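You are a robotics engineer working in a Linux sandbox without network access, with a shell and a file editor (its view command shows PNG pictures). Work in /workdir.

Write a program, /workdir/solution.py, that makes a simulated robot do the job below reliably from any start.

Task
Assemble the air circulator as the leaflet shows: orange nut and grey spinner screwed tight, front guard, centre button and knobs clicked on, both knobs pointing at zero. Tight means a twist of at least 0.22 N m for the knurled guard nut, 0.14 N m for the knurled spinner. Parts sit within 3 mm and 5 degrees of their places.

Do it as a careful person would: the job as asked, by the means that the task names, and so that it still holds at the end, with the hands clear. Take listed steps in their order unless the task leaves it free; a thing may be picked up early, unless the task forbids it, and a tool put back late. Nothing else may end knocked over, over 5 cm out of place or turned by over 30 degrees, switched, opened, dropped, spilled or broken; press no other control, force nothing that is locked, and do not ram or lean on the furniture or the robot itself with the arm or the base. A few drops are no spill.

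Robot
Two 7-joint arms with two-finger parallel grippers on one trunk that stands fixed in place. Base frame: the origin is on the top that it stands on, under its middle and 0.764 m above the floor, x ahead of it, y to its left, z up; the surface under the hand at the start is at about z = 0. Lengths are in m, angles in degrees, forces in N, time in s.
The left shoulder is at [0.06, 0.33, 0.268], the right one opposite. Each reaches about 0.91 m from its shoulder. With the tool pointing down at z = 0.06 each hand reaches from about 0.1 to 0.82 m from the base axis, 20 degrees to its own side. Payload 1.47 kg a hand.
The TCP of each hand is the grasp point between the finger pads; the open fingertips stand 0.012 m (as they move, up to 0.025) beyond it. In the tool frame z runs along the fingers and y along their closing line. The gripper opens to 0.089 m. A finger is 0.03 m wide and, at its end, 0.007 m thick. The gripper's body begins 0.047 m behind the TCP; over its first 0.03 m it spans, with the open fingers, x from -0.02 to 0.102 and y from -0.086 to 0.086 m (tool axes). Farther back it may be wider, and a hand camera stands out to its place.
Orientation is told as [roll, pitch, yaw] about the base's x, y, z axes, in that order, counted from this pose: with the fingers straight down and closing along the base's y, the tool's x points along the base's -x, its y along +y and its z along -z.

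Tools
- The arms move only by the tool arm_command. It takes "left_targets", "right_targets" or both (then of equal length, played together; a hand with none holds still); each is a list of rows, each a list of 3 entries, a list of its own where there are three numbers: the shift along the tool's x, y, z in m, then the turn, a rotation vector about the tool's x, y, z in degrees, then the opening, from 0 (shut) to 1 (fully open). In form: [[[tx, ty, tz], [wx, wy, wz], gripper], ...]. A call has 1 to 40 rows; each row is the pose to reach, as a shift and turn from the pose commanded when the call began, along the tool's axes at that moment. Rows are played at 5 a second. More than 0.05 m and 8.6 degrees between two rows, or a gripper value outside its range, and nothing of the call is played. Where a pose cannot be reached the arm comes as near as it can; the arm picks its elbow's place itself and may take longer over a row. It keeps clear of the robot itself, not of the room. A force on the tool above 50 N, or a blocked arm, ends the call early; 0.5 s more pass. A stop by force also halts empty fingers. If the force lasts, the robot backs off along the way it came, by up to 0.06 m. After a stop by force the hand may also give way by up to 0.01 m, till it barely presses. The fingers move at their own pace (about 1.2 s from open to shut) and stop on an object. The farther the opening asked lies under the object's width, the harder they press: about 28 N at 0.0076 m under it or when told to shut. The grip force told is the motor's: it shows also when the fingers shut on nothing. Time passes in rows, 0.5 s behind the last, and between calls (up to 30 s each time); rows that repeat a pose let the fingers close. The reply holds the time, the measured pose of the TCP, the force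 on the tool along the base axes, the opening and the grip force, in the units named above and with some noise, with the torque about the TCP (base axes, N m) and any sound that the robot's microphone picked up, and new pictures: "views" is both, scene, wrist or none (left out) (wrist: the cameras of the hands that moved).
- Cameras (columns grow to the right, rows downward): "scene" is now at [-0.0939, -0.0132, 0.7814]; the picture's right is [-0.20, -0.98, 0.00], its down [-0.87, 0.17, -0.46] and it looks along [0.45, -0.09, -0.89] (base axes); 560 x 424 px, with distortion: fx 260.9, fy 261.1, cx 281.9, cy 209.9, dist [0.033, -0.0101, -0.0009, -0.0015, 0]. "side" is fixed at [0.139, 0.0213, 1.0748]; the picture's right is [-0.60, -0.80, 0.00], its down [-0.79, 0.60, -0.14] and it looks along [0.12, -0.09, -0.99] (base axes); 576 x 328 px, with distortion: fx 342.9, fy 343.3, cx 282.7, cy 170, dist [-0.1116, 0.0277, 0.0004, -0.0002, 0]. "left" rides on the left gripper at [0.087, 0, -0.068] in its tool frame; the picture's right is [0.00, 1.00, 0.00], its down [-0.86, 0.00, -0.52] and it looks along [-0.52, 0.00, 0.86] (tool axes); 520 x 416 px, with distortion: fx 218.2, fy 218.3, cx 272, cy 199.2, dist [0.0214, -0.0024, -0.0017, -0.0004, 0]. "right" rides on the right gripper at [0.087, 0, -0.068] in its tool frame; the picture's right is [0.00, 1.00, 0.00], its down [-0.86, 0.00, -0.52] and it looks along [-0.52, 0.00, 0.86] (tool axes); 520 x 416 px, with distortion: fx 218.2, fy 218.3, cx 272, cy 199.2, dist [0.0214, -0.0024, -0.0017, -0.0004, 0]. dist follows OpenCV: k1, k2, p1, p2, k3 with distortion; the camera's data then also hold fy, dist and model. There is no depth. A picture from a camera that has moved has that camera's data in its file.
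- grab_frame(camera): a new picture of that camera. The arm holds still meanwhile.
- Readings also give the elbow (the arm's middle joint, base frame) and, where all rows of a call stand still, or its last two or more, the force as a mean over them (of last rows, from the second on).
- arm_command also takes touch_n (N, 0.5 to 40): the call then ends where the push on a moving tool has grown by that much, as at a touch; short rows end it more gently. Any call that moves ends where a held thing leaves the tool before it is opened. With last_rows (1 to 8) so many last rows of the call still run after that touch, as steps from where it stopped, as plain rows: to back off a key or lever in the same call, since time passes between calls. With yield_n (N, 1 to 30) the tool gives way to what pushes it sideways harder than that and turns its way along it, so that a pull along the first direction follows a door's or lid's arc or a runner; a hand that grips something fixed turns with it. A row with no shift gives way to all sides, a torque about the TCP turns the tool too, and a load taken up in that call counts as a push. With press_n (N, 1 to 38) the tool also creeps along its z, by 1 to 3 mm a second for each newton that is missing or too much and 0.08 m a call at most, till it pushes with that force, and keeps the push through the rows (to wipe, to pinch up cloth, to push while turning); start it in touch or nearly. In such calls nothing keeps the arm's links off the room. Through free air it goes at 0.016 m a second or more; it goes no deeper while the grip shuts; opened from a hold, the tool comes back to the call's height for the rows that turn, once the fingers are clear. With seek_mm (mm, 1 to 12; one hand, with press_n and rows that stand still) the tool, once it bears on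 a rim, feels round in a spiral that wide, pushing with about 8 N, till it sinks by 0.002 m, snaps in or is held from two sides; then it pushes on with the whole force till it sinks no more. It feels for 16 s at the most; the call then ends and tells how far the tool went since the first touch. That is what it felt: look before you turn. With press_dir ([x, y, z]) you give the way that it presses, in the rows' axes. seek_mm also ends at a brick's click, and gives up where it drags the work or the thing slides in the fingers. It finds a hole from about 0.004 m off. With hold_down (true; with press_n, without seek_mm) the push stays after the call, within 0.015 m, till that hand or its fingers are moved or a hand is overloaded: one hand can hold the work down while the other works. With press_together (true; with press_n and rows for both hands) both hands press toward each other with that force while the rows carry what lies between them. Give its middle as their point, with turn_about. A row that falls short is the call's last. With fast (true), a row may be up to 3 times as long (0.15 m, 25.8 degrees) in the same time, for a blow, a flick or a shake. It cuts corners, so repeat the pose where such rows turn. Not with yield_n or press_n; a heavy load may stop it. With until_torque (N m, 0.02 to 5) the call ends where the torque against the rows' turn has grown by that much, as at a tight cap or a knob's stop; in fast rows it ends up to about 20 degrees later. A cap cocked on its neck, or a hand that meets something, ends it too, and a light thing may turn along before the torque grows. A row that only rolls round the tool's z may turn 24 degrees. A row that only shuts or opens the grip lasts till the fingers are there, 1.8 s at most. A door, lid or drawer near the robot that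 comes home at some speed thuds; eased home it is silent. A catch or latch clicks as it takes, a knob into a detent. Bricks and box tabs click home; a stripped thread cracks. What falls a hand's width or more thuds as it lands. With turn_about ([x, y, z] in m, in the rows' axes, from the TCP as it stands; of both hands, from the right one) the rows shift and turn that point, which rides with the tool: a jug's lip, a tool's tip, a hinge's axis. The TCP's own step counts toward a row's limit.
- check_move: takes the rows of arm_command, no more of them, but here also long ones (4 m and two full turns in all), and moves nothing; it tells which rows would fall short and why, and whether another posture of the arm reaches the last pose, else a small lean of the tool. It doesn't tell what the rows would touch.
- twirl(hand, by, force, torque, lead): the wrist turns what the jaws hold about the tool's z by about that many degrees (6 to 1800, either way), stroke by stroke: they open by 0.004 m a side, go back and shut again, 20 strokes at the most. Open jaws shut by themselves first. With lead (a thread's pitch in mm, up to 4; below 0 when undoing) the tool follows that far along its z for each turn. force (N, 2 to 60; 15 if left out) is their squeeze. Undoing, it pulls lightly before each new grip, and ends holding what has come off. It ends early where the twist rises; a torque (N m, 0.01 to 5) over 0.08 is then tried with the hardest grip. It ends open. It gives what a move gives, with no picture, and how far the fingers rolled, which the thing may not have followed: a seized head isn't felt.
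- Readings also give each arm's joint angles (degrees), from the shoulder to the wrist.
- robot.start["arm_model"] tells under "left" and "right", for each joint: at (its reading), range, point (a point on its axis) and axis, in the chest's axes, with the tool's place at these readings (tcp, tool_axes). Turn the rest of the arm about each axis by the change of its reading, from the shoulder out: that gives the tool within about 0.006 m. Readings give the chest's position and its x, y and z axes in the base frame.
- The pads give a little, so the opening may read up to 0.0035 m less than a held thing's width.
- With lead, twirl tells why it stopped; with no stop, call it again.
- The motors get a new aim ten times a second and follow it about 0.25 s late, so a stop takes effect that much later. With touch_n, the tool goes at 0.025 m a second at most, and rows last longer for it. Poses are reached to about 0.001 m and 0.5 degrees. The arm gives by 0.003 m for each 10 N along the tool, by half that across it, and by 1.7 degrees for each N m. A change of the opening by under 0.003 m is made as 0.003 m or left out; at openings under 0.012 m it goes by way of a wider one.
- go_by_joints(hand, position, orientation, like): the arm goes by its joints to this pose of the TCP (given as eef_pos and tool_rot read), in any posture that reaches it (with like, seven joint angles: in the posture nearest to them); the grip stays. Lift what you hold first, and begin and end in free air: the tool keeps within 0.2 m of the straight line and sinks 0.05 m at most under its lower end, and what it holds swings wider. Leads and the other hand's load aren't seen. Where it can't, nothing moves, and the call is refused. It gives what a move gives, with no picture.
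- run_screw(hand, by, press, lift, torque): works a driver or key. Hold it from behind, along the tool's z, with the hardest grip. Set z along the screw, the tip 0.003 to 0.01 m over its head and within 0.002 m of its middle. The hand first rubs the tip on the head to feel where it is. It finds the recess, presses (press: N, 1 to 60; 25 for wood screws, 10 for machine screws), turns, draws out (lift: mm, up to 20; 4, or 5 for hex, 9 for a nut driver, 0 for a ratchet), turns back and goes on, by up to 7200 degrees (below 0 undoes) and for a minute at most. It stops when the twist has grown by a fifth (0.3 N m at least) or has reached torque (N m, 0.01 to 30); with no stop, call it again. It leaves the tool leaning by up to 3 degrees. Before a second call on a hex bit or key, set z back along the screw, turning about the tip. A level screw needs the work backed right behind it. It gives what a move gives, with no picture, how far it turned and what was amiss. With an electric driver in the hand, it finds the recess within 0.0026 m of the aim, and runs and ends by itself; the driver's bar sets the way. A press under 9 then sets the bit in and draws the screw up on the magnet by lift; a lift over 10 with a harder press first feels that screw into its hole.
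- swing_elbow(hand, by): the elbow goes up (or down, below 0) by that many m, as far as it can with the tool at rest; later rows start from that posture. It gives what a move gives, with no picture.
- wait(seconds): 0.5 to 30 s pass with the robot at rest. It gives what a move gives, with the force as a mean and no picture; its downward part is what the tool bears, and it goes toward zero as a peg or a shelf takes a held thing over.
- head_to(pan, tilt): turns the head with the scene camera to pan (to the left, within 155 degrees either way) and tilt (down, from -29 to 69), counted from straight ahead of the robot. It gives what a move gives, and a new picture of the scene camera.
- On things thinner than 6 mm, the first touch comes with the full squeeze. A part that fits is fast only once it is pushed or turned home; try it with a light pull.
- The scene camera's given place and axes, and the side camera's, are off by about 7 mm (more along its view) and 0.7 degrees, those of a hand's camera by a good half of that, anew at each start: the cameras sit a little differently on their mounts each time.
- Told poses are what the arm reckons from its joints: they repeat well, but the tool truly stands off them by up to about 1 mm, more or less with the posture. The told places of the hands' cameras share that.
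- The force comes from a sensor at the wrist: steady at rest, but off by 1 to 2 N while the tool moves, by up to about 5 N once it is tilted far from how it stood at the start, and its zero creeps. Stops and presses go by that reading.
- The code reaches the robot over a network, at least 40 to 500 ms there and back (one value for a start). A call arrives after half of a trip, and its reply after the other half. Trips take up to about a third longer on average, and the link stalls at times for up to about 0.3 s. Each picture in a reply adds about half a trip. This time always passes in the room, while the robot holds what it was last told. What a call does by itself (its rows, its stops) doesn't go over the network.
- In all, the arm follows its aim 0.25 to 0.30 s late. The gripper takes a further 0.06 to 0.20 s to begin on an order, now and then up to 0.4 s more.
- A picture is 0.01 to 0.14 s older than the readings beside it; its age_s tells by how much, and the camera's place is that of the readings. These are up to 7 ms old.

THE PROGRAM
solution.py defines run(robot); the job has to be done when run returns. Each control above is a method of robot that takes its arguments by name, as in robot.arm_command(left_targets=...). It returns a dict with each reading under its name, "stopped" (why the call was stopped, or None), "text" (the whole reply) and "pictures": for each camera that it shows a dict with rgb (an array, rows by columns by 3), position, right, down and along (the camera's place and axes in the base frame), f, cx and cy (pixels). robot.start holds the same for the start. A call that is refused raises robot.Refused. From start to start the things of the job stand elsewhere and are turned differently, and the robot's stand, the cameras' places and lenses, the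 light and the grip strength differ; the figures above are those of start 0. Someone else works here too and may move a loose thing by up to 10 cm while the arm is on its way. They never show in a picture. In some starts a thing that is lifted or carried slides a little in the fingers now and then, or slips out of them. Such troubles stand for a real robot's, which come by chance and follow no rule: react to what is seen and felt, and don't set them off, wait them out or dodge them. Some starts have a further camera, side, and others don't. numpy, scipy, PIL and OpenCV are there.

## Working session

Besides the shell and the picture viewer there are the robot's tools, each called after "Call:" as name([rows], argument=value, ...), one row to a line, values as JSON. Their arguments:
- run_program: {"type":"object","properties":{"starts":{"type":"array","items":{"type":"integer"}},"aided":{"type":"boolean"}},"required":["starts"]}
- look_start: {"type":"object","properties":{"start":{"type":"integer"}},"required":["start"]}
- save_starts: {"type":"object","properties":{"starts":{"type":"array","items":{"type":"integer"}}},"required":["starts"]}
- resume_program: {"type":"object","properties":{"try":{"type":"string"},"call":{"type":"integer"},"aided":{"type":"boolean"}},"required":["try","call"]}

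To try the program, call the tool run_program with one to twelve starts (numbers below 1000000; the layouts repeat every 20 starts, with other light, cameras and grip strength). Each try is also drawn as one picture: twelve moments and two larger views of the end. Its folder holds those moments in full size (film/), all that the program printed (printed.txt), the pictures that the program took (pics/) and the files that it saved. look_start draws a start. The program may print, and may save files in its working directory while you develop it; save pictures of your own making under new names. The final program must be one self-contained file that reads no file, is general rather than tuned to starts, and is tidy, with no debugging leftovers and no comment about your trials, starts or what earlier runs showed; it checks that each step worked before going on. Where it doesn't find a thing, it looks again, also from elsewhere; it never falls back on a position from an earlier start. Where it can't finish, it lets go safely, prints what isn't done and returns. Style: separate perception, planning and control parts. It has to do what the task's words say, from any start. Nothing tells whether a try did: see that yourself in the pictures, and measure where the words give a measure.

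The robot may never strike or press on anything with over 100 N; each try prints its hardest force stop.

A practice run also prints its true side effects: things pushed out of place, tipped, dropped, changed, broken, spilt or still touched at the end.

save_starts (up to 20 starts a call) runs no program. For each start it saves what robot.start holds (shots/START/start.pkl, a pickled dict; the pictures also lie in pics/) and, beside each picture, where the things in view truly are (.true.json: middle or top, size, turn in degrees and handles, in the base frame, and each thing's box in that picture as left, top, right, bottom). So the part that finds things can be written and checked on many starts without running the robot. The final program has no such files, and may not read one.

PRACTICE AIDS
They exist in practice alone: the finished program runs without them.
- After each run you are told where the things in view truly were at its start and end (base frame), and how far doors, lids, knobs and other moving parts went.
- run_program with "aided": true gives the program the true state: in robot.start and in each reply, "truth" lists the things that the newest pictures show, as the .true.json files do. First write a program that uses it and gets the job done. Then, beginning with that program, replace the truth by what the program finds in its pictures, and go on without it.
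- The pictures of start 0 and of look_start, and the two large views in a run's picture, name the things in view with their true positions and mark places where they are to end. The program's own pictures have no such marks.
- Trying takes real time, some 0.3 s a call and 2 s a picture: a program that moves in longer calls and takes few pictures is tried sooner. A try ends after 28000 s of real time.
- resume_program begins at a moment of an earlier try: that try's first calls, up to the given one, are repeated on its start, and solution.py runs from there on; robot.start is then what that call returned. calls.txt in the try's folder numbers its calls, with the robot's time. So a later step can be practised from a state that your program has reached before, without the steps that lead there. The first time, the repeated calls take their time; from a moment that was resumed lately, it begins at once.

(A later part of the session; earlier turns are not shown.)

```bash
cd /workdir && cat src/44_planner.py src/50_hand.py
```

```text
@dataclass(frozen=True)
class Grip:
    """How a part sits in the hand as it is put down; foot runs from the TCP to the point under it, x along the heading."""
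    part: Part
    lean: float
    foot: np.ndarray
    turn: float = 0.0     # the part's yaw, counted from the heading
    tilt: float = 0.0     # its tilt toward the heading: upright, on its side or upside down
    swing: float = 0.0    # by how much more it and the hand are tilted as it is picked up

    @classmethod
    def nominal(cls, part, lean, side=0.0, along=None, tilt=0.0):
        """The grip with the part's axis crossing the fingertips at this distance from their middle."""
        along, slope = 0.005 * np.sign(lean) if along is None else along, np.sin(np.radians(lean))
        fingers = Pose(np.zeros(3), 0.0, lean).axes @ [along, 0.0, fingertip(part.width)]
        height = part.tips + 0.015 * abs(slope) - along * slope
        return cls(part, lean, fingers + [0.0, side * part.rim_grip, -height], tilt=tilt)

    @classmethod
    def quarter_turn(cls, part, lean, tilt):
        """The grip that turns a small part toward upright, as deep as the fingertips clear the ground before and after."""
        def depth(lean):
            return fingertip(part.width) * np.cos(np.radians(lean)) + 0.015 * abs(np.sin(np.radians(lean))) + 0.002

        swing = -90.0 * np.sign(lean)
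        along = np.sign(swing) * (depth(lean + swing) - part.half_height(tilt + swing))
        return cls(part, lean, np.array([along, 0.0, -depth(lean)]), tilt=tilt, swing=swing)

    def taken(self, pose, place):
        """The grip that comes about on an upright part with the hand in this pose; the jaws centre it between them."""
        along, _, height = about_z(-pose.heading) @ (place.position - pose.position)
        return replace(self, lean=pose.lean, foot=np.array([along, self.foot[1], height]),
                       turn=wrap(place.yaw - pose.heading))

    def pose(self, foot, heading):
        return Pose(foot - about_z(heading) @ self.foot, heading, self.lean)

    def pose_on(self, place, heading):
        """The pose that takes the part where and as it lies."""
        part, swing = self.part, wrap(place.tilt_toward(heading) - self.tilt)
        if part.small:
            point, from_foot = part.height / 2 * UP, part.half_height(self.tilt) * UP
        else:
            point = from_foot = np.array([0.0, -self.foot[1], part.tips])
        held = place.position + place.tip.apply(about_z(heading) @ point)
        return Pose(held - tipping(swing, heading).apply(about_z(heading) @ (self.foot + from_foot)),
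                    heading, self.lean + swing)

    def misfit(self, place, heading):
        """What speaks against taking the part at this heading: the jaws would have to twist it."""
        sideways = np.degrees(np.arcsin(np.clip(abs(place.axes[:, 2] @ unit(heading + 90.0)), 0.0, 1.0)))
        beyond = wrap(place.tilt_toward(heading) - self.tilt - self.swing)
        fits = sideways < (35.0 if self.part.small else 15.0) and abs(beyond) < (25.0 if self.swing else 60.0)
        return (sideways / 15.0) ** 2 if fits else np.inf

    def place(self, pose):
        return Place(pose.position + about_z(pose.heading) @ self.foot, pose.heading + self.turn)

    def points(self):
        """The part's hull, in the tool frame."""
        hull = tipping(self.tilt, 0.0).apply(self.part.hull() - self.part.height / 2 * UP)
        return (hull + self.part.half_height(self.tilt) * UP + self.foot) @ Pose(np.zeros(3), 0.0, self.lean).axes


@dataclass(frozen=True)
class Plan:
    arm: Arm
    grip: Grip
    opening: float
    pick_heading: float
    put_heading: float
    cost: float


def hand_points(opening, grip=None):
    points = [block_points(faces, 0.016) for faces in finger_blocks(opening) + BODY_BLOCKS[1:]]
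    return np.vstack(points + ([] if grip is None else [grip.points()]))


def clearance(poses, points, solids, shifts=np.zeros((1, 1, 3)), enough=0.025):
    """For each pose, and over these shifts of it, the least distance from tool points to solids."""
    cloud = np.array([pose.position + points @ pose.axes.T for pose in poses])[:, None] + shifts[:, :, None]
    cloud = cloud.reshape(len(poses), -1, 3)
    room = np.full(len(poses), enough)
    middle = cloud.mean((0, 1))
    spread = np.linalg.norm((cloud - middle)[..., :2], axis=2).max()
    heights = cloud[..., 2].min(0)
    for solid in solids:
        if solid.level_gap(middle) < spread + enough:
            room = np.minimum(room, solid.distance(cloud[:, heights < solid.top + enough]).min(1, initial=enough))
    return room


class Planner:
    """Chooses the hand, the grip and the headings with which a part is taken and put."""

    HEADINGS = np.arange(0.0, 360.0, 10.0)
    LEANS = (0.0, 7.0, -7.0, 13.0, -13.0, 19.0, -19.0, 26.0, -26.0)
    STEEP_LEANS = (33.0, -35.0, -45.0, -57.0)    # as far as the camera and the body clear the ground

    def __init__(self, arms, scene):
        self.arms, self.scene = arms, scene

    def reachable(self, arm, poses):
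        other = next(other for other in self.arms if other is not arm)
        cameras = [pose.position + 0.1 * pose.axes[:, 0] for pose in poses]
        apart = [other.radius(pose.position) > 0.25 and other.radius(camera) > 0.19 and arm.radius(camera) > 0.14
                 for pose, camera in zip(poses, cameras)]
        return arm.solve(poses)[1] & apart

    def costs(self, arm, poses, opening, solids, along_tool):
        """What speaks against each pose and the way to it; infinite where it cannot be used."""
        ways = np.array([-pose.axes[:, 2] if along_tool else UP for pose in poses])
        above = [pose.shifted(0.10 * way) for pose, way in zip(poses, ways)]
        usable = np.flatnonzero(self.reachable(arm, poses + above).reshape(2, -1).all(0))
        costs = np.full(len(poses), np.inf)
        if len(usable):
            points = hand_points(opening)
            lowest = min(pose.position[2] + (points @ pose.axes[2]).min() for pose in poses)
            shifts = (ways[usable, None] * np.array([[0.0], [0.025], [0.06], [0.10], [0.10]])
                      + np.outer([0.0, 0.0, 0.0, 0.0, 0.06], UP))
            room = clearance([poses[k] for k in usable], points, [solid for solid in solids if solid.top > lowest], shifts)
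            roll = np.array([arm.roll(poses[k]) for k in usable])
            stretch = max(arm.radius(poses[0].position) - 0.5, 0.0)
            cost = 3.0 * ramp(room, 0.02, 0.0) ** 2 + 0.2 * (roll / 90.0) ** 2 + 8.0 * stretch
            costs[usable] = np.where(room > 0.003, cost, np.inf)
        return costs

    def pick_costs(self, arm, grip, place, opening, solids):
        """For each heading, what speaks against picking a part up with this grip."""
        poses = [grip.pose_on(place, heading) for heading in self.HEADINGS]
        costs = np.array([grip.misfit(place, pose.heading) if -66.0 < pose.lean < 38.0 else np.inf for pose in poses])
        fitting = np.flatnonzero(np.isfinite(costs))
        if len(fitting):
            costs[fitting] += self.costs(arm, [poses[k] for k in fitting], opening, solids, True)
        return costs

    def put_costs(self, arm, grip, foot, solids, turn=0.0):
        """For each heading, turned by this much, what speaks against putting a part down with this grip."""
        return self.costs(arm, [grip.pose(foot, heading + turn) for heading in self.HEADINGS],
                          grip.part.width + 0.016, solids, False)

    @staticmethod
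    def burden(lean):
        return 0.0 if lean == 0 else 0.6 + abs(lean) / 15.0

    def mounting(self, item, place=None):
        """The plan that takes an item from its place to the stand as it will be by its turn, or None."""
        place, part, best = place or item.place, item.part, None
        solids, seat = self.scene.solids(item, ahead=True), self.scene.target(item, part.seat)
        turn = wrap(self.scene.stand.yaw - place.yaw) if part is KNOB else 0.0
        for lean, arm, side in product(self.LEANS[:1] if part.lead else self.LEANS, self.arms, part.sides):
            if best is not None and best.cost <= self.burden(lean):
                break
            grip = Grip.nominal(part, lean, side)
            picks = self.pick_costs(arm, grip, place, part.opening, solids)
            if np.isfinite(picks).any():
                puts = self.put_costs(arm, grip, seat, solids, turn)
                pick, put = [(picks + puts).argmin()] * 2 if part is KNOB else (picks.argmin(), puts.argmin())
                cost = self.burden(lean) + picks[pick] + puts[put]
                if cost < (np.inf if best is None else best.cost):
                    best = Plan(arm, grip, part.opening, self.HEADINGS[pick], self.HEADINGS[put] + turn, cost)
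        return best

    def quarter_turns(self, part, tilt):
        """The grips that turn a part from its side to upright, or from upside down to its side."""
        return [Grip.quarter_turn(part, lean, -np.sign(lean) * (tilt - 90.0)) for lean in (33.0, -57.0)]

    def grips(self, item):
        """The grips for an item as it lies, each with what speaks against it, the handiest first."""
        part = item.part
        tilt = 90.0 * round(item.place.tilt / 90.0) if part.small else 0.0
        grips = [(0.0, grip) for grip in self.quarter_turns(part, tilt)] if tilt else []
        leans = self.LEANS + self.STEEP_LEANS[:1 if part.rim_grip else None]
        for lean, side, way in product(leans, part.sides, (1.0, -1.0) if tilt == 90 else (1.0,)):
            for along in (0.005 * np.sign(lean), 0.010, -0.010):
                if along * lean >= 0.0 and (abs(lean) < 30.0 or abs(along) > 0.005):
                    grips.append((self.burden(lean) + 50.0 * abs(along) + 15.0 * bool(tilt),
                                  Grip.nominal(part, lean, side, along, way * tilt)))
        return sorted(grips, key=lambda option: option[0])

    def picks(self, item, opening, solids):
        """The better ways to pick an item up as it lies, as plans that lack the heading to put it down with."""
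        plans = []
        for (burden, grip), arm in product(self.grips(item), self.arms):
            if len(plans) > 3 and burden > plans[0].cost + 1.0 and not plans[0].grip.swing:
                break
            costs = burden + self.pick_costs(arm, grip, item.place, opening, solids)
            if np.isfinite(costs.min()):
                plans.append(Plan(arm, grip, opening, self.HEADINGS[costs.argmin()], None, costs.min()))
                plans.sort(key=lambda plan: plan.cost)
        return plans[:8]

    def strokes(self, part, tilt, spots, solids):
        """The arms and grips that can put a part with this tilt on one of these spots, a quarter nearer to upright."""
        return [(arm, grip) for arm, grip in product(self.arms, self.quarter_turns(part, tilt))
                if any(np.isfinite(self.put_costs(arm, grip, spot, solids)).any() for spot in spots)]

    def turning_costs(self, strokes, tilt, spot, solids):
        """For each heading toward which a part is put down with this tilt, what speaks against its next quarter turn."""
        costs = np.full(len(self.HEADINGS), np.inf)
        for arm, grip in strokes:
            part, tips = grip.part, [tipping(grip.tilt + grip.swing, heading) for heading in self.HEADINGS]
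            feet = [spot + part.half_height(tilt) * UP - tip.apply(part.height / 2 * UP) for tip in tips]
            poses = [grip.pose_on(Place(foot, tip=tip), heading) for foot, tip, heading in zip(feet, tips, self.HEADINGS)]
            picks = self.costs(arm, poses, part.opening, solids, True)
            half_turn = len(picks) // 2 if grip.swing * tilt < 0 else 0
            costs = np.minimum(costs, picks.min() if abs(tilt) == 180 else np.roll(picks, half_turn))
        return costs

    def free_spots(self, item, near, count=5, apart=0.035):
        """Spots on the board with room for the part and the fingers, the handiest first."""
        part, scene = item.part, self.scene
        spots = scene.board.grown(-part.radius - 0.02).grid(0.01).reshape(-1, 3)
        room = np.min([solid.level_gap(spots) for solid in scene.solids(item, ahead=True)], 0) - part.radius
        from_bases = np.min([np.linalg.norm((spots - arm.base)[:, :2], axis=1) for arm in self.arms], 0)
        from_shaft = np.linalg.norm(spots - scene.stand.position, axis=1)
        cost = (np.linalg.norm(spots - at_height(near, BOARD_TOP), axis=1) + 0.4 * ramp(room, 0.04, 0.0)
                + 1.0 * ramp(from_bases, 0.25, 0.19) + 0.5 * ramp(from_shaft, 0.18, 0.12))
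        chosen = []
        for index in np.argsort(cost):
            if room[index] > 0.008 and all(level_distance(spots[index], spot) > apart for spot in chosen):
                chosen.append(spots[index])
                if len(chosen) == count:
                    break
        return chosen

    def relocation(self, item):
        """For an item that lies awkwardly: how awkwardly it would lie at a better spot, a plan and that spot; or None.

        Where the fingers have no room by the reckoning, which is on the safe side, they may feel their way.
        """
        part, solids, options = item.part, self.scene.solids(item), []
        picks = self.picks(item, part.opening, solids) or self.picks(item, part.width + 0.010, solids)
        if item.astray and not picks:
            picks = self.picks(item, part.width + 0.010, [solid.shrunk(0.007) for solid in solids])
        spots = self.free_spots(item, item.place.position) + self.free_spots(item, item.place.position, 10, 0.08)[1:]
        strokes = cache(lambda tilt: self.strokes(part, tilt, spots, solids))
        for spot in spots:
            plans, turning = [], cache(lambda tilt: self.turning_costs(strokes(abs(tilt)), tilt, spot, solids))
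            for pick in picks:
                if plans and pick.cost > min(plan.cost for plan in plans):
                    break
                costs = pick.cost + self.put_costs(pick.arm, pick.grip, spot, solids)
                if pick.grip.tilt:
                    costs += np.minimum(turning(pick.grip.tilt), 8.0 if pick.grip.swing else np.inf)
                if np.isfinite(costs.min()):
                    plans.append(replace(pick, put_heading=self.HEADINGS[costs.argmin()], cost=costs.min()))
            if not plans:
                continue
            plan = min(plans, key=lambda plan: plan.cost)
            onward = plan if plan.grip.tilt else self.mounting(
                item, Place(spot, item.place.yaw + plan.put_heading - plan.pick_heading))
            options.append((10.0 if onward is None else onward.cost, plan, spot))
            if options[-1][0] < 1.2 or len(options) > 5 and min(option[0] for option in options) < 15.0:
                break
        return min(options, key=lambda option: option[0], default=None)

    def setting_down(self, arm, grip, item):
        """A free spot on the board for a held item, and the hand's heading there."""
        solids, options = self.scene.solids(item), []
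        for spot in self.free_spots(item, item.place.position) + self.free_spots(item, arm.base + 0.3 * unit(0.0)):
            costs = self.put_costs(arm, grip, spot, solids)
            options.append((costs.min(), spot, self.HEADINGS[costs.argmin()]))
            if costs.min() < 1.0:
                break
        return min(options, key=lambda option: option[0])[1:]

    def push(self, arm, item, heading):
        """A pose, near this heading, in which the shut fingertips bear on the middle of an item's top."""
        top, solids = self.scene.target(item, item.part.rests + item.part.click_top), self.scene.solids(item)
        for lean in self.LEANS:
            lowest_edge = np.array([0.013 * np.sign(lean), 0.0, fingertip(0.0)])
            poses = [Pose(top, heading + turn, lean) for turn in self.HEADINGS]
            poses = [pose.shifted(-pose.axes @ lowest_edge) for pose in poses]
            costs = self.costs(arm, poses, 0.0, solids, False) + np.abs(wrap(self.HEADINGS)) / 60.0
            if np.isfinite(costs.min()):
                return poses[costs.argmin()]
        return None

    def transit_height(self, poses, points, solids, lowest):
        """The lowest height of the TCP, from this one up, at which it passes through these poses clear of everything."""
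        ground = BOARD_TOP + 0.015 - min((points @ pose.axes[2]).min() for pose in poses)
        for z in np.arange(max(lowest, ground), 0.42, 0.015):
            if clearance([pose.at(z) for pose in poses], points, solids).min() > 0.024:
                return z
        return 0.42

    def low_way(self, poses, points, solids):
        """Level stretches through these poses, each as its last pose: first upward, then downward, and all low."""
        lowest = min(poses[0].position[2], poses[-1].position[2])
        needed = [self.transit_height(pair, points, solids, lowest) for pair in zip(poses, poses[1:])]
        needed[0], needed[-1] = max(needed[0], poses[0].position[2]), max(needed[-1], poses[-1].position[2])
        heights = np.minimum(np.maximum.accumulate(needed), np.maximum.accumulate(needed[::-1])[::-1])
        stretches = []
        for pose, z in zip(poses[1:], heights):
            if not stretches or np.ptp([z] + [passed.position[2] for passed in stretches[-1]]) > 0.02:
                stretches.append([])
            stretches[-1].append(pose.at(z))
        return [stretch[-1].at(max(pose.position[2] for pose in stretch)) for stretch in stretches]

    def way_out(self, pose, points, solids):
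        """The first pose, going back along the tool, from which the way straight up is no tighter."""
        upward = np.outer(np.arange(0.0, 0.16, 0.02), UP)[None]
        for back in (0.0, 0.03, 0.06):
            out = pose.backed(back)
            if clearance([out], points, solids, upward)[0] > min(0.008, 0.9 * clearance([out], points, solids)[0]):
                return out
        return pose.backed(0.10)

    def viewpoint(self, arm, point, roll):
        """A pose over this point, or as near to it as the arm gets upright."""
        azimuth = arm.azimuth(point)
        shifts = sorted(np.arange(-0.3, 0.31, 0.02), key=abs)
        poses = [Pose(point + shift * unit(azimuth), azimuth + roll) for shift in shifts]
        fine = self.reachable(arm, poses) & [0.22 < arm.radius(pose.position) < 0.58 for pose in poses]
        return poses[fine.argmax()]


# ---------------------------------------------------------------------------------------------
# Control
# ---------------------------------------------------------------------------------------------

class Trouble(Exception):
    """A step did not work out."""
    patience = 5    # how often the same trouble is borne


class Slip(Trouble):
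    """A part left the fingers."""
    patience = 12


class Refusal(Trouble):
    """The robot would not make a move."""


class Knock(Trouble):
    """A hand ran into something."""


class Hand:
    """One arm with its gripper and its camera."""

    def __init__(self, robot, arm):
        self.robot, self.arm, self.side = robot, arm, arm.side
        self.reading = robot.start
        self.opening = FULL_OPENING     # as commanded
        self.grip = None                # how it holds what it holds
        self.dropped_at = None          # where that was when it slipped out
        self.mount = np.zeros(6)        # correction of the camera's place
        self.wood = None
        self.sounds = ""
        self.loaded = False

    def read(self, name):
        return np.array(self.reading[f"{self.side}_{name}"])

    @property
    def position(self):
        return self.read("eef_pos")

    @property
    def axes(self):
        return Rotation.from_euler("xyz", self.read("tool_rot"), degrees=True).as_matrix() @ FINGERS_DOWN

    @property
    def pose(self):
        camera_side = self.axes[:, 0]
        return Pose(self.position, bearing(camera_side), float(np.degrees(np.arcsin(-camera_side[2]))))

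    @property
    def gap(self):
        return float(self.read("finger_gap"))

    def call(self, tool, may_stop=False, **arguments):
        """Uses one of the robot's tools; tells whether it stopped early, where it may."""
        try:
            self.reading = getattr(self.robot, tool)(**arguments)
        except self.robot.Refused as refused:
            raise Refusal(f"the {self.side} arm refused a move: {refused}") from refused
        self.sounds += " ".join(line for line in self.reading["text"].splitlines() if line.startswith("heard"))
        stopped = self.reading["stopped"] or ""
        emptied = "left the tool" in stopped
        if self.grip is not None and (emptied or self.gap < 0.2 * self.grip.part.width):
            lost, self.dropped_at, self.grip = self.grip.part, self.grip.place(self.pose), None
            raise Slip(f"the {lost.name} slipped out of the fingers")
        if stopped and not emptied and not may_stop:
            raise Knock(f"the {self.side} hand was {stopped}")
        return bool(stopped)

    def look(self):
        view = View(self.robot.grab_frame(camera=self.side)["pictures"][self.side], self.mount, self.wood)
        self.wood = view.wood
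        for faces in finger_blocks(self.gap):
            view.hide(self.position + block_points(faces) @ self.axes.T)
        return view

    def rest(self, seconds=0.5):
        self.call("wait", seconds=seconds)

    def rows(self, goal, step):
        shift = self.axes.T @ (goal.position - self.position)
        turn = Rotation.from_matrix(self.axes.T @ goal.axes).as_rotvec(degrees=True)
        count = int(np.ceil(max(np.linalg.norm(shift) / step, np.linalg.norm(turn) / 8.0, 1.0)))
        return [(share * shift, share * turn) for share in np.arange(1, count + 1) / count]

    def play(self, rows, **options):
        targets = [[list(map(float, shift)), list(map(float, turn)), self.opening / FULL_OPENING]
                   for shift, turn in rows]
        return self.call("arm_command", **{f"{self.side}_targets": targets}, **options)

    def stay(self, count=1, **options):
        return self.play([(np.zeros(3), np.zeros(3))] * count, **options)

    def open(self, opening):
        self.grip, self.opening = None, min(opening, FULL_OPENING)
        self.stay()

    def shut(self):
        self.opening = 0.0
        self.stay()

    def miss(self, goal):
        """How far the tool is from a pose; a degree counts as a millimetre."""
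        turn = Rotation.from_matrix(self.axes.T @ goal.axes).magnitude()
        return max(np.linalg.norm(goal.position - self.position), 0.001 * np.degrees(turn))

    def move(self, goal, within=0.003, step=0.025):
        """Goes straight to a pose, and corrects till it is there."""
        for _ in range(3):
            if self.miss(goal) <= within:
                return
            self.play(self.rows(goal, step)[:40])
        if self.miss(goal) > max(within, 0.004):
            raise Trouble(f"the {self.side} hand cannot get to where it is needed")

    def swing(self, goal):
        """Goes round the arm's base to a pose, by its joints, so that the elbow stays up."""
        for pose in self.arm.path(self.pose, goal, 0.15, 80.0):
            joints, reached = self.arm.solve([pose])
            orientation = Rotation.from_matrix(pose.axes @ FINGERS_DOWN).as_euler("xyz", degrees=True)
            if reached[0]:
                with suppress(Refusal):
                    self.call("go_by_joints", hand=self.side, position=pose.position.tolist(),
                              orientation=orientation.tolist(), like=joints[0].tolist())
                    continue
            for between in self.arm.path(self.pose, pose, 0.15, 40.0):
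                self.play(self.rows(between, 0.04))

    def feel(self, goal, way=-UP, step=0.002, force=3.0):
        """Lines up with a pose, then goes slowly this way toward it; tells whether it touched something."""
        shift, turn = self.rows(goal, 1.0)[-1]
        way = self.axes.T @ way
        left = np.linspace(shift @ way, 0.0, int(np.clip(shift @ way / step, 1, 40)) + 1)[1:]
        return self.play([(shift - distance * way, turn) for distance in left], touch_n=force, may_stop=True)

    def bear_on(self, goal):
        """Goes down onto something at this pose and at once a little farther, since a light thing wanders under a bare touch."""
        self.play(self.rows(goal.shifted(-0.003 * UP), 0.004), may_stop=True)

    def press(self, force):
        """Pushes straight down, giving way sideways."""
        self.stay(8, press_n=force, yield_n=1.0, press_dir=(-self.axes[2]).tolist(), may_stop=True)
        self.loaded = force > 1.0

    def settle(self, force):
        """Pushes till the tool sinks no more."""
        for _ in range(5):
            before = self.position[2]
            self.press(force)
            if before - self.position[2] < 0.0004:
                return

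    def ease(self):
        """Takes off the load of a push, so that the tool does not spring when it comes free."""
        if self.loaded:
            self.press(1.0)

    def press_till_click(self, forces, beyond=0):
        """Pushes harder and harder, then beyond that by some millimetres; tells whether it clicked."""
        for force in forces:
            if "snap" not in self.sounds:
                self.press(force)
        for _ in range(beyond):
            if "snap" not in self.sounds and not self.reading["stopped"]:
                self.play([(-0.001 * self.axes[2], np.zeros(3))] * 2, may_stop=True)
        self.ease()
        return "snap" in self.sounds

    def twirl(self, turns, lead, torque):
        """Screws on by up to so many turns; tells how many it made and whether the twist rose."""
        stopped = self.call("twirl", hand=self.side, by=360.0 * max(turns, -5.0), force=25.0, lead=lead,
                            torque=torque, may_stop=True)
        self.opening = self.gap
        return self.reading["fingers rolled"] / 360.0, stopped

    def twist(self):
        """The torque about the upright that the tool bears: the mean of the last reading and a new one."""
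        last = self.read("moment")[2]
        self.rest()
        return float(last + self.read("moment")[2]) / 2
```

```bash
cd /workdir && cat src/52_workplace.py
```

```text
class Workplace:
    """Moves the hands clear of things, and keeps the scene up to date by looking."""

    def __init__(self, robot):
        self.robot = robot
        self.hands = [Hand(robot, Arm(robot.start, side)) for side in ("left", "right")]
        self.working = self.hands[0]
        self.scene = Scene()
        self.planner = Planner([hand.arm for hand in self.hands], self.scene)

    def outfit(self, hand):
        """Points on a hand and on what it holds, and the obstacles for them."""
        return hand_points(max(hand.opening, hand.gap), hand.grip), self.scene.solids(self.scene.held if hand.grip else None)

    def travel(self, hand, goal):
        """Goes up, across and down to a pose; a part is carried no higher than it has to be."""
        poses = [hand.pose] + hand.arm.path(hand.pose, goal)
        if hand.grip is not None:
            legs = [(end.position[2], end) for end in self.planner.low_way(poses, *self.outfit(hand))]
        else:
            lowest = min(hand.position[2], goal.position[2])
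            height = 0.32 if self.scene.stand is None else self.planner.transit_height(poses, *self.outfit(hand), lowest)
            legs = [(max(height, hand.position[2]), goal.at(max(height, goal.position[2])))]
        for height, end in legs:
            hand.move(hand.pose.at(height), within=0.005, step=0.04)
            hand.swing(end)
        hand.move(goal)

    def park(self, hand):
        if hand.miss(hand.arm.parking()) > 0.02:
            self.travel(hand, hand.arm.parking())

    def use(self, arm):
        """The hand of this arm, with the other one out of its way."""
        chosen, other = self.hands if self.hands[0].arm is arm else self.hands[::-1]
        self.park(other)
        self.working = chosen
        return chosen

    def look_from(self, hand, point, roll):
        self.use(hand.arm)
        pose = self.planner.viewpoint(hand.arm, point, roll)
        self.travel(hand, pose.at(self.planner.transit_height([pose], *self.outfit(hand), point[2])))
        return hand.look()

    def overview(self):
        """Finds the board and the stand roughly, with the head."""
        for hand in self.hands:
            self.park(hand)
        for pan, tilt in ((0.0, 62.0), (-25.0, 58.0), (25.0, 58.0), (0.0, 48.0)):
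            view = View(self.robot.head_to(pan=pan, tilt=tilt)["pictures"]["scene"])
            board = find_board([view])
            found = search([view], STAND, board, least=0.3) if board else []
            if found:
                self.scene.board = replace(board, half=np.maximum(board.half, BOARD_HALF))
                self.scene.stand = replace(found[0], yaw=stand_bearing([view], found[0].position))
                return
        raise Trouble("the motor stand is nowhere to be seen")

    def calibrate(self, hand):
        """Finds how the hand's camera sits, from views of the stand from all sides."""
        views = []
        for roll, aside, z in ((-80, 0.08, 0.27), (-130, 0.0, 0.2), (-40, 0.0, 0.2),
                               (40, 0.0, 0.2), (130, 0.0, 0.2), (80, -0.08, 0.27)):
            middle = self.scene.stand.to_base(np.array([-0.03, 0.0, z]))
            views.append(self.look_from(hand, middle + aside * unit(hand.arm.azimuth(middle) + 90.0), roll))
            if len(views) == 1:
                for found in recognise(views[0], STAND, around(self.scene.stand.position, 0.12), height=0.004):
                    self.scene.stand = replace(found, position=at_height(found.position, BOARD_TOP))
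        stand = fit(views, STAND.outlines, self.scene.stand, yaw=3.0, mount=hand.mount)
        if stand.quality < 0.55:
            hand.mount[:] = 0.0
            return False
        self.scene.stand = stand
        return True

    def board_view(self, hand, ahead, aside, roll):
        point = self.scene.board.place.to_base(np.array([ahead, aside * np.sign(hand.arm.base[1]), 0.32]))
        return self.look_from(hand, point, wrap(self.scene.board.place.yaw + roll - hand.arm.azimuth(point)))

    def prepare(self):
        """Gets to know the cameras and the place of everything."""
        self.overview()
        views = []
        for hand in self.hands:
            if not any(self.calibrate(hand) for _ in range(3)):
                raise Trouble("the motor stand does not show clearly")
            views.append(self.board_view(hand, 0.05, 0.19, 0.0))
        board = find_board(views)
        if board is not None and np.allclose(board.half, BOARD_HALF, atol=0.03):
            self.scene.board = board
        self.identify(views)
        self.survey()

    def sighting(self, views, item, area):
        """The best place in this area at which the views show a part like this item and no other item."""
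        scene, part = self.scene, item.part
        others = [scene.target(other, 0.0) if other.mounted else other.place.position for other in scene.items
                  if other.part is part and other is not item and other.place is not None]
        found = [place for view in views for place in recognise(view, part, area, 2)
                 if all(level_distance(place.position, other) > part.radius for other in others)]
        best = max(found, key=lambda place: place.quality, default=None)
        return best and replace(best, yaw=scene.board.place.yaw)

    def identify(self, views):
        """Gives the loose items whose places are not known those that show on the board in these views."""
        for item in self.scene.loose():
            item.place = item.place or self.sighting(views, item, self.scene.board)

    def tour(self):
        """Views of the board from more and more sides."""
        for spot in ((0.05, 0.19, 0.0), (0.0, 0.27, 60.0), (0.0, 0.10, -60.0), (-0.04, 0.25, -70.0), (0.08, 0.08, 50.0)):
            for hand in sorted(self.hands, key=lambda hand: hand.miss(hand.arm.parking()), reverse=True):
                yield self.board_view(hand, *spot)

    def survey(self):
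        """Looks on till every loose item is found."""
        views = self.tour()
        while unseen := [item for item in self.scene.loose() if item.place is None]:
            view = next(views, None)
            if view is None:
                raise Trouble(f"the {unseen[0].part.name} is nowhere to be seen")
            self.identify([view])

    def look_round(self, point):
        """Views of a point from three sides, with the hand that gets there best."""
        hand = min(self.hands, key=lambda hand: abs(hand.arm.radius(point) - 0.35) - 0.1 * (hand is self.working))
        hand.open(FULL_OPENING)
        rolls = (-115.0, 0.0, 115.0) if hand.arm.roll(hand.pose) < 0.0 else (115.0, 0.0, -115.0)
        return [self.look_from(hand, point, roll) for roll in rolls]

    def guesses(self, views, item, ruled_out):
        """Places anywhere on the table, in any attitude, at which the views may show this item; the likeliest first."""
        part, scene = item.part, self.scene
        taken = ruled_out + [
            scene.target(other, other.part.seat + other.part.looks.middle) if other.mounted else other.middle
            for other in scene.items if other is not item and not other.lost and other.part.colour == part.colour]
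        table = Area(Place(at_height(scene.board.place.position, 0.004), scene.board.place.yaw), scene.board.half + 0.2)
        places = [examine(views, part, point) for point in blobs(views, part, table, 8)
                  if all(np.linalg.norm(point - middle) > 0.015 for middle in taken)]
        return sorted((place for place in places if place.quality > 0.4 and scene.can_rest(item, place)),
                      key=lambda place: level_distance(place.position, item.place.position) - 2.0 * place.quality)

    def find(self, item):
        """Looks for a lost item round the place where it was last, then over the stand, then everywhere."""
        part, last, views, ruled_out = item.part, item.place, [], []
        for more in (lambda: self.look_round(at_height(last.position, np.clip(last.position[2] + 0.15, 0.19, 0.3))),
                     lambda: self.look_round(at_height(self.scene.stand.position, 0.3)), self.tour):
            views += more()
            for guess in self.guesses(views, item, ruled_out)[:2]:
                item.place = guess
                ruled_out.append(item.middle)
                close = self.look_round(item.middle + (0.09 + part.radius) * UP)
                item.place = examine(close, part, item.middle)
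                if item.place.quality > 0.52 and self.scene.can_rest(item, item.place):
                    stayed = np.linalg.norm(item.place.position - last.position) < 0.008
                    item.lost, item.astray = False, not self.lies_ready(close, item) or item.astray and stayed
                    return
                item.place = last

    def lies_ready(self, views, item):
        """Whether an item stands upright on its socket or in plain view on the board; if so, it is placed exactly."""
        part, place, scene = item.part, item.place, self.scene
        if part is NUT and place.tilt > 90.0:
            item.place = place = Place(place.to_base(part.height * UP), tip=place.tip * tipping(180.0, 0.0))
        if scene.on_socket(item):
            item.place = Place(at_height(place.position, scene.target(item, part.rests)[2]))
            return True
        if (place.tilt > 20.0 or abs(place.position[2] - BOARD_TOP) > 0.005
                or scene.board.inset(place.position) < 0.6 * part.radius):
            return False
        upright = Place(at_height(item.middle, BOARD_TOP))
        upright = fit(views, part.outlines, pull_in(views[-1], part.outlines, upright, 0.004))
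        if upright.quality > 0.5:
            item.place = upright
        return upright.quality > 0.5

    def locate(self, hand, item):
        """Measures where a loose item is, from where the hand stands."""
        view, part = hand.look(), item.part
        place = fit([view], part.outlines, pull_in(view, part.outlines, item.place, 0.006))
        if place.quality < 0.5:
            place = self.sighting([view], item, around(item.place.position, 0.13))
            if place is None or self.scene.ground(place.position) != self.scene.ground(item.place.position):
                item.astray = True
                raise Trouble(f"the {part.name} is not where it was")
        yaw = pointer_bearing(view, place.position) if part is KNOB else item.place.yaw
        if yaw is None:
            item.astray = True
            raise Trouble("the knob's pointer does not show")
        return replace(place, yaw=yaw)

    def stand_in(self, view, radius):
        """The stand as this view shows it, no farther than radius from where it was."""
        scene, outlines = self.scene, self.scene.stand_outlines()
        guess = pull_in(view, outlines, scene.stand, radius)
        if radius > 0.05 and not scene.guarded:
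            guess = next(iter(recognise(view, STAND, around(scene.stand.position, radius))), guess)
        stand = fit([view], outlines, guess, yaw=1e-3 if scene.guarded else 3.0)
        return replace(stand, position=at_height(stand.position, BOARD_TOP))

    def inspect_stand(self, hand):
        """Measures where the stand is, and so that all on it sits right: from where the hand is, or from above."""
        above = at_height(self.scene.stand.position, 0.28)
        for view in chain([hand.look()], (self.look_from(hand, above, roll) for roll in (0.0, 90.0, -90.0))):
            if hand.grip is not None:
                view.hide(hand.position + hand.grip.points() @ hand.axes.T)
            for radius in (0.004, 0.12):
                stand = self.stand_in(view, radius)
                if stand.quality > 0.42:
                    self.scene.stand = stand
                    return
        raise Trouble("the motor stand does not show as it should")

    def shows_seated(self, view, item):
        """Whether the item's colours or its outlines show on its seat."""
        seat = Place(self.scene.target(item, item.part.seat))
        outlines = [outline for outline in item.part.outlines if not outline.hole]
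        return bool(search([view], item.part, around(seat.position, 0.004), least=0.75)
                    or fit([view], outlines, pull_in(view, outlines, seat, 0.003)).quality > 0.4)
```

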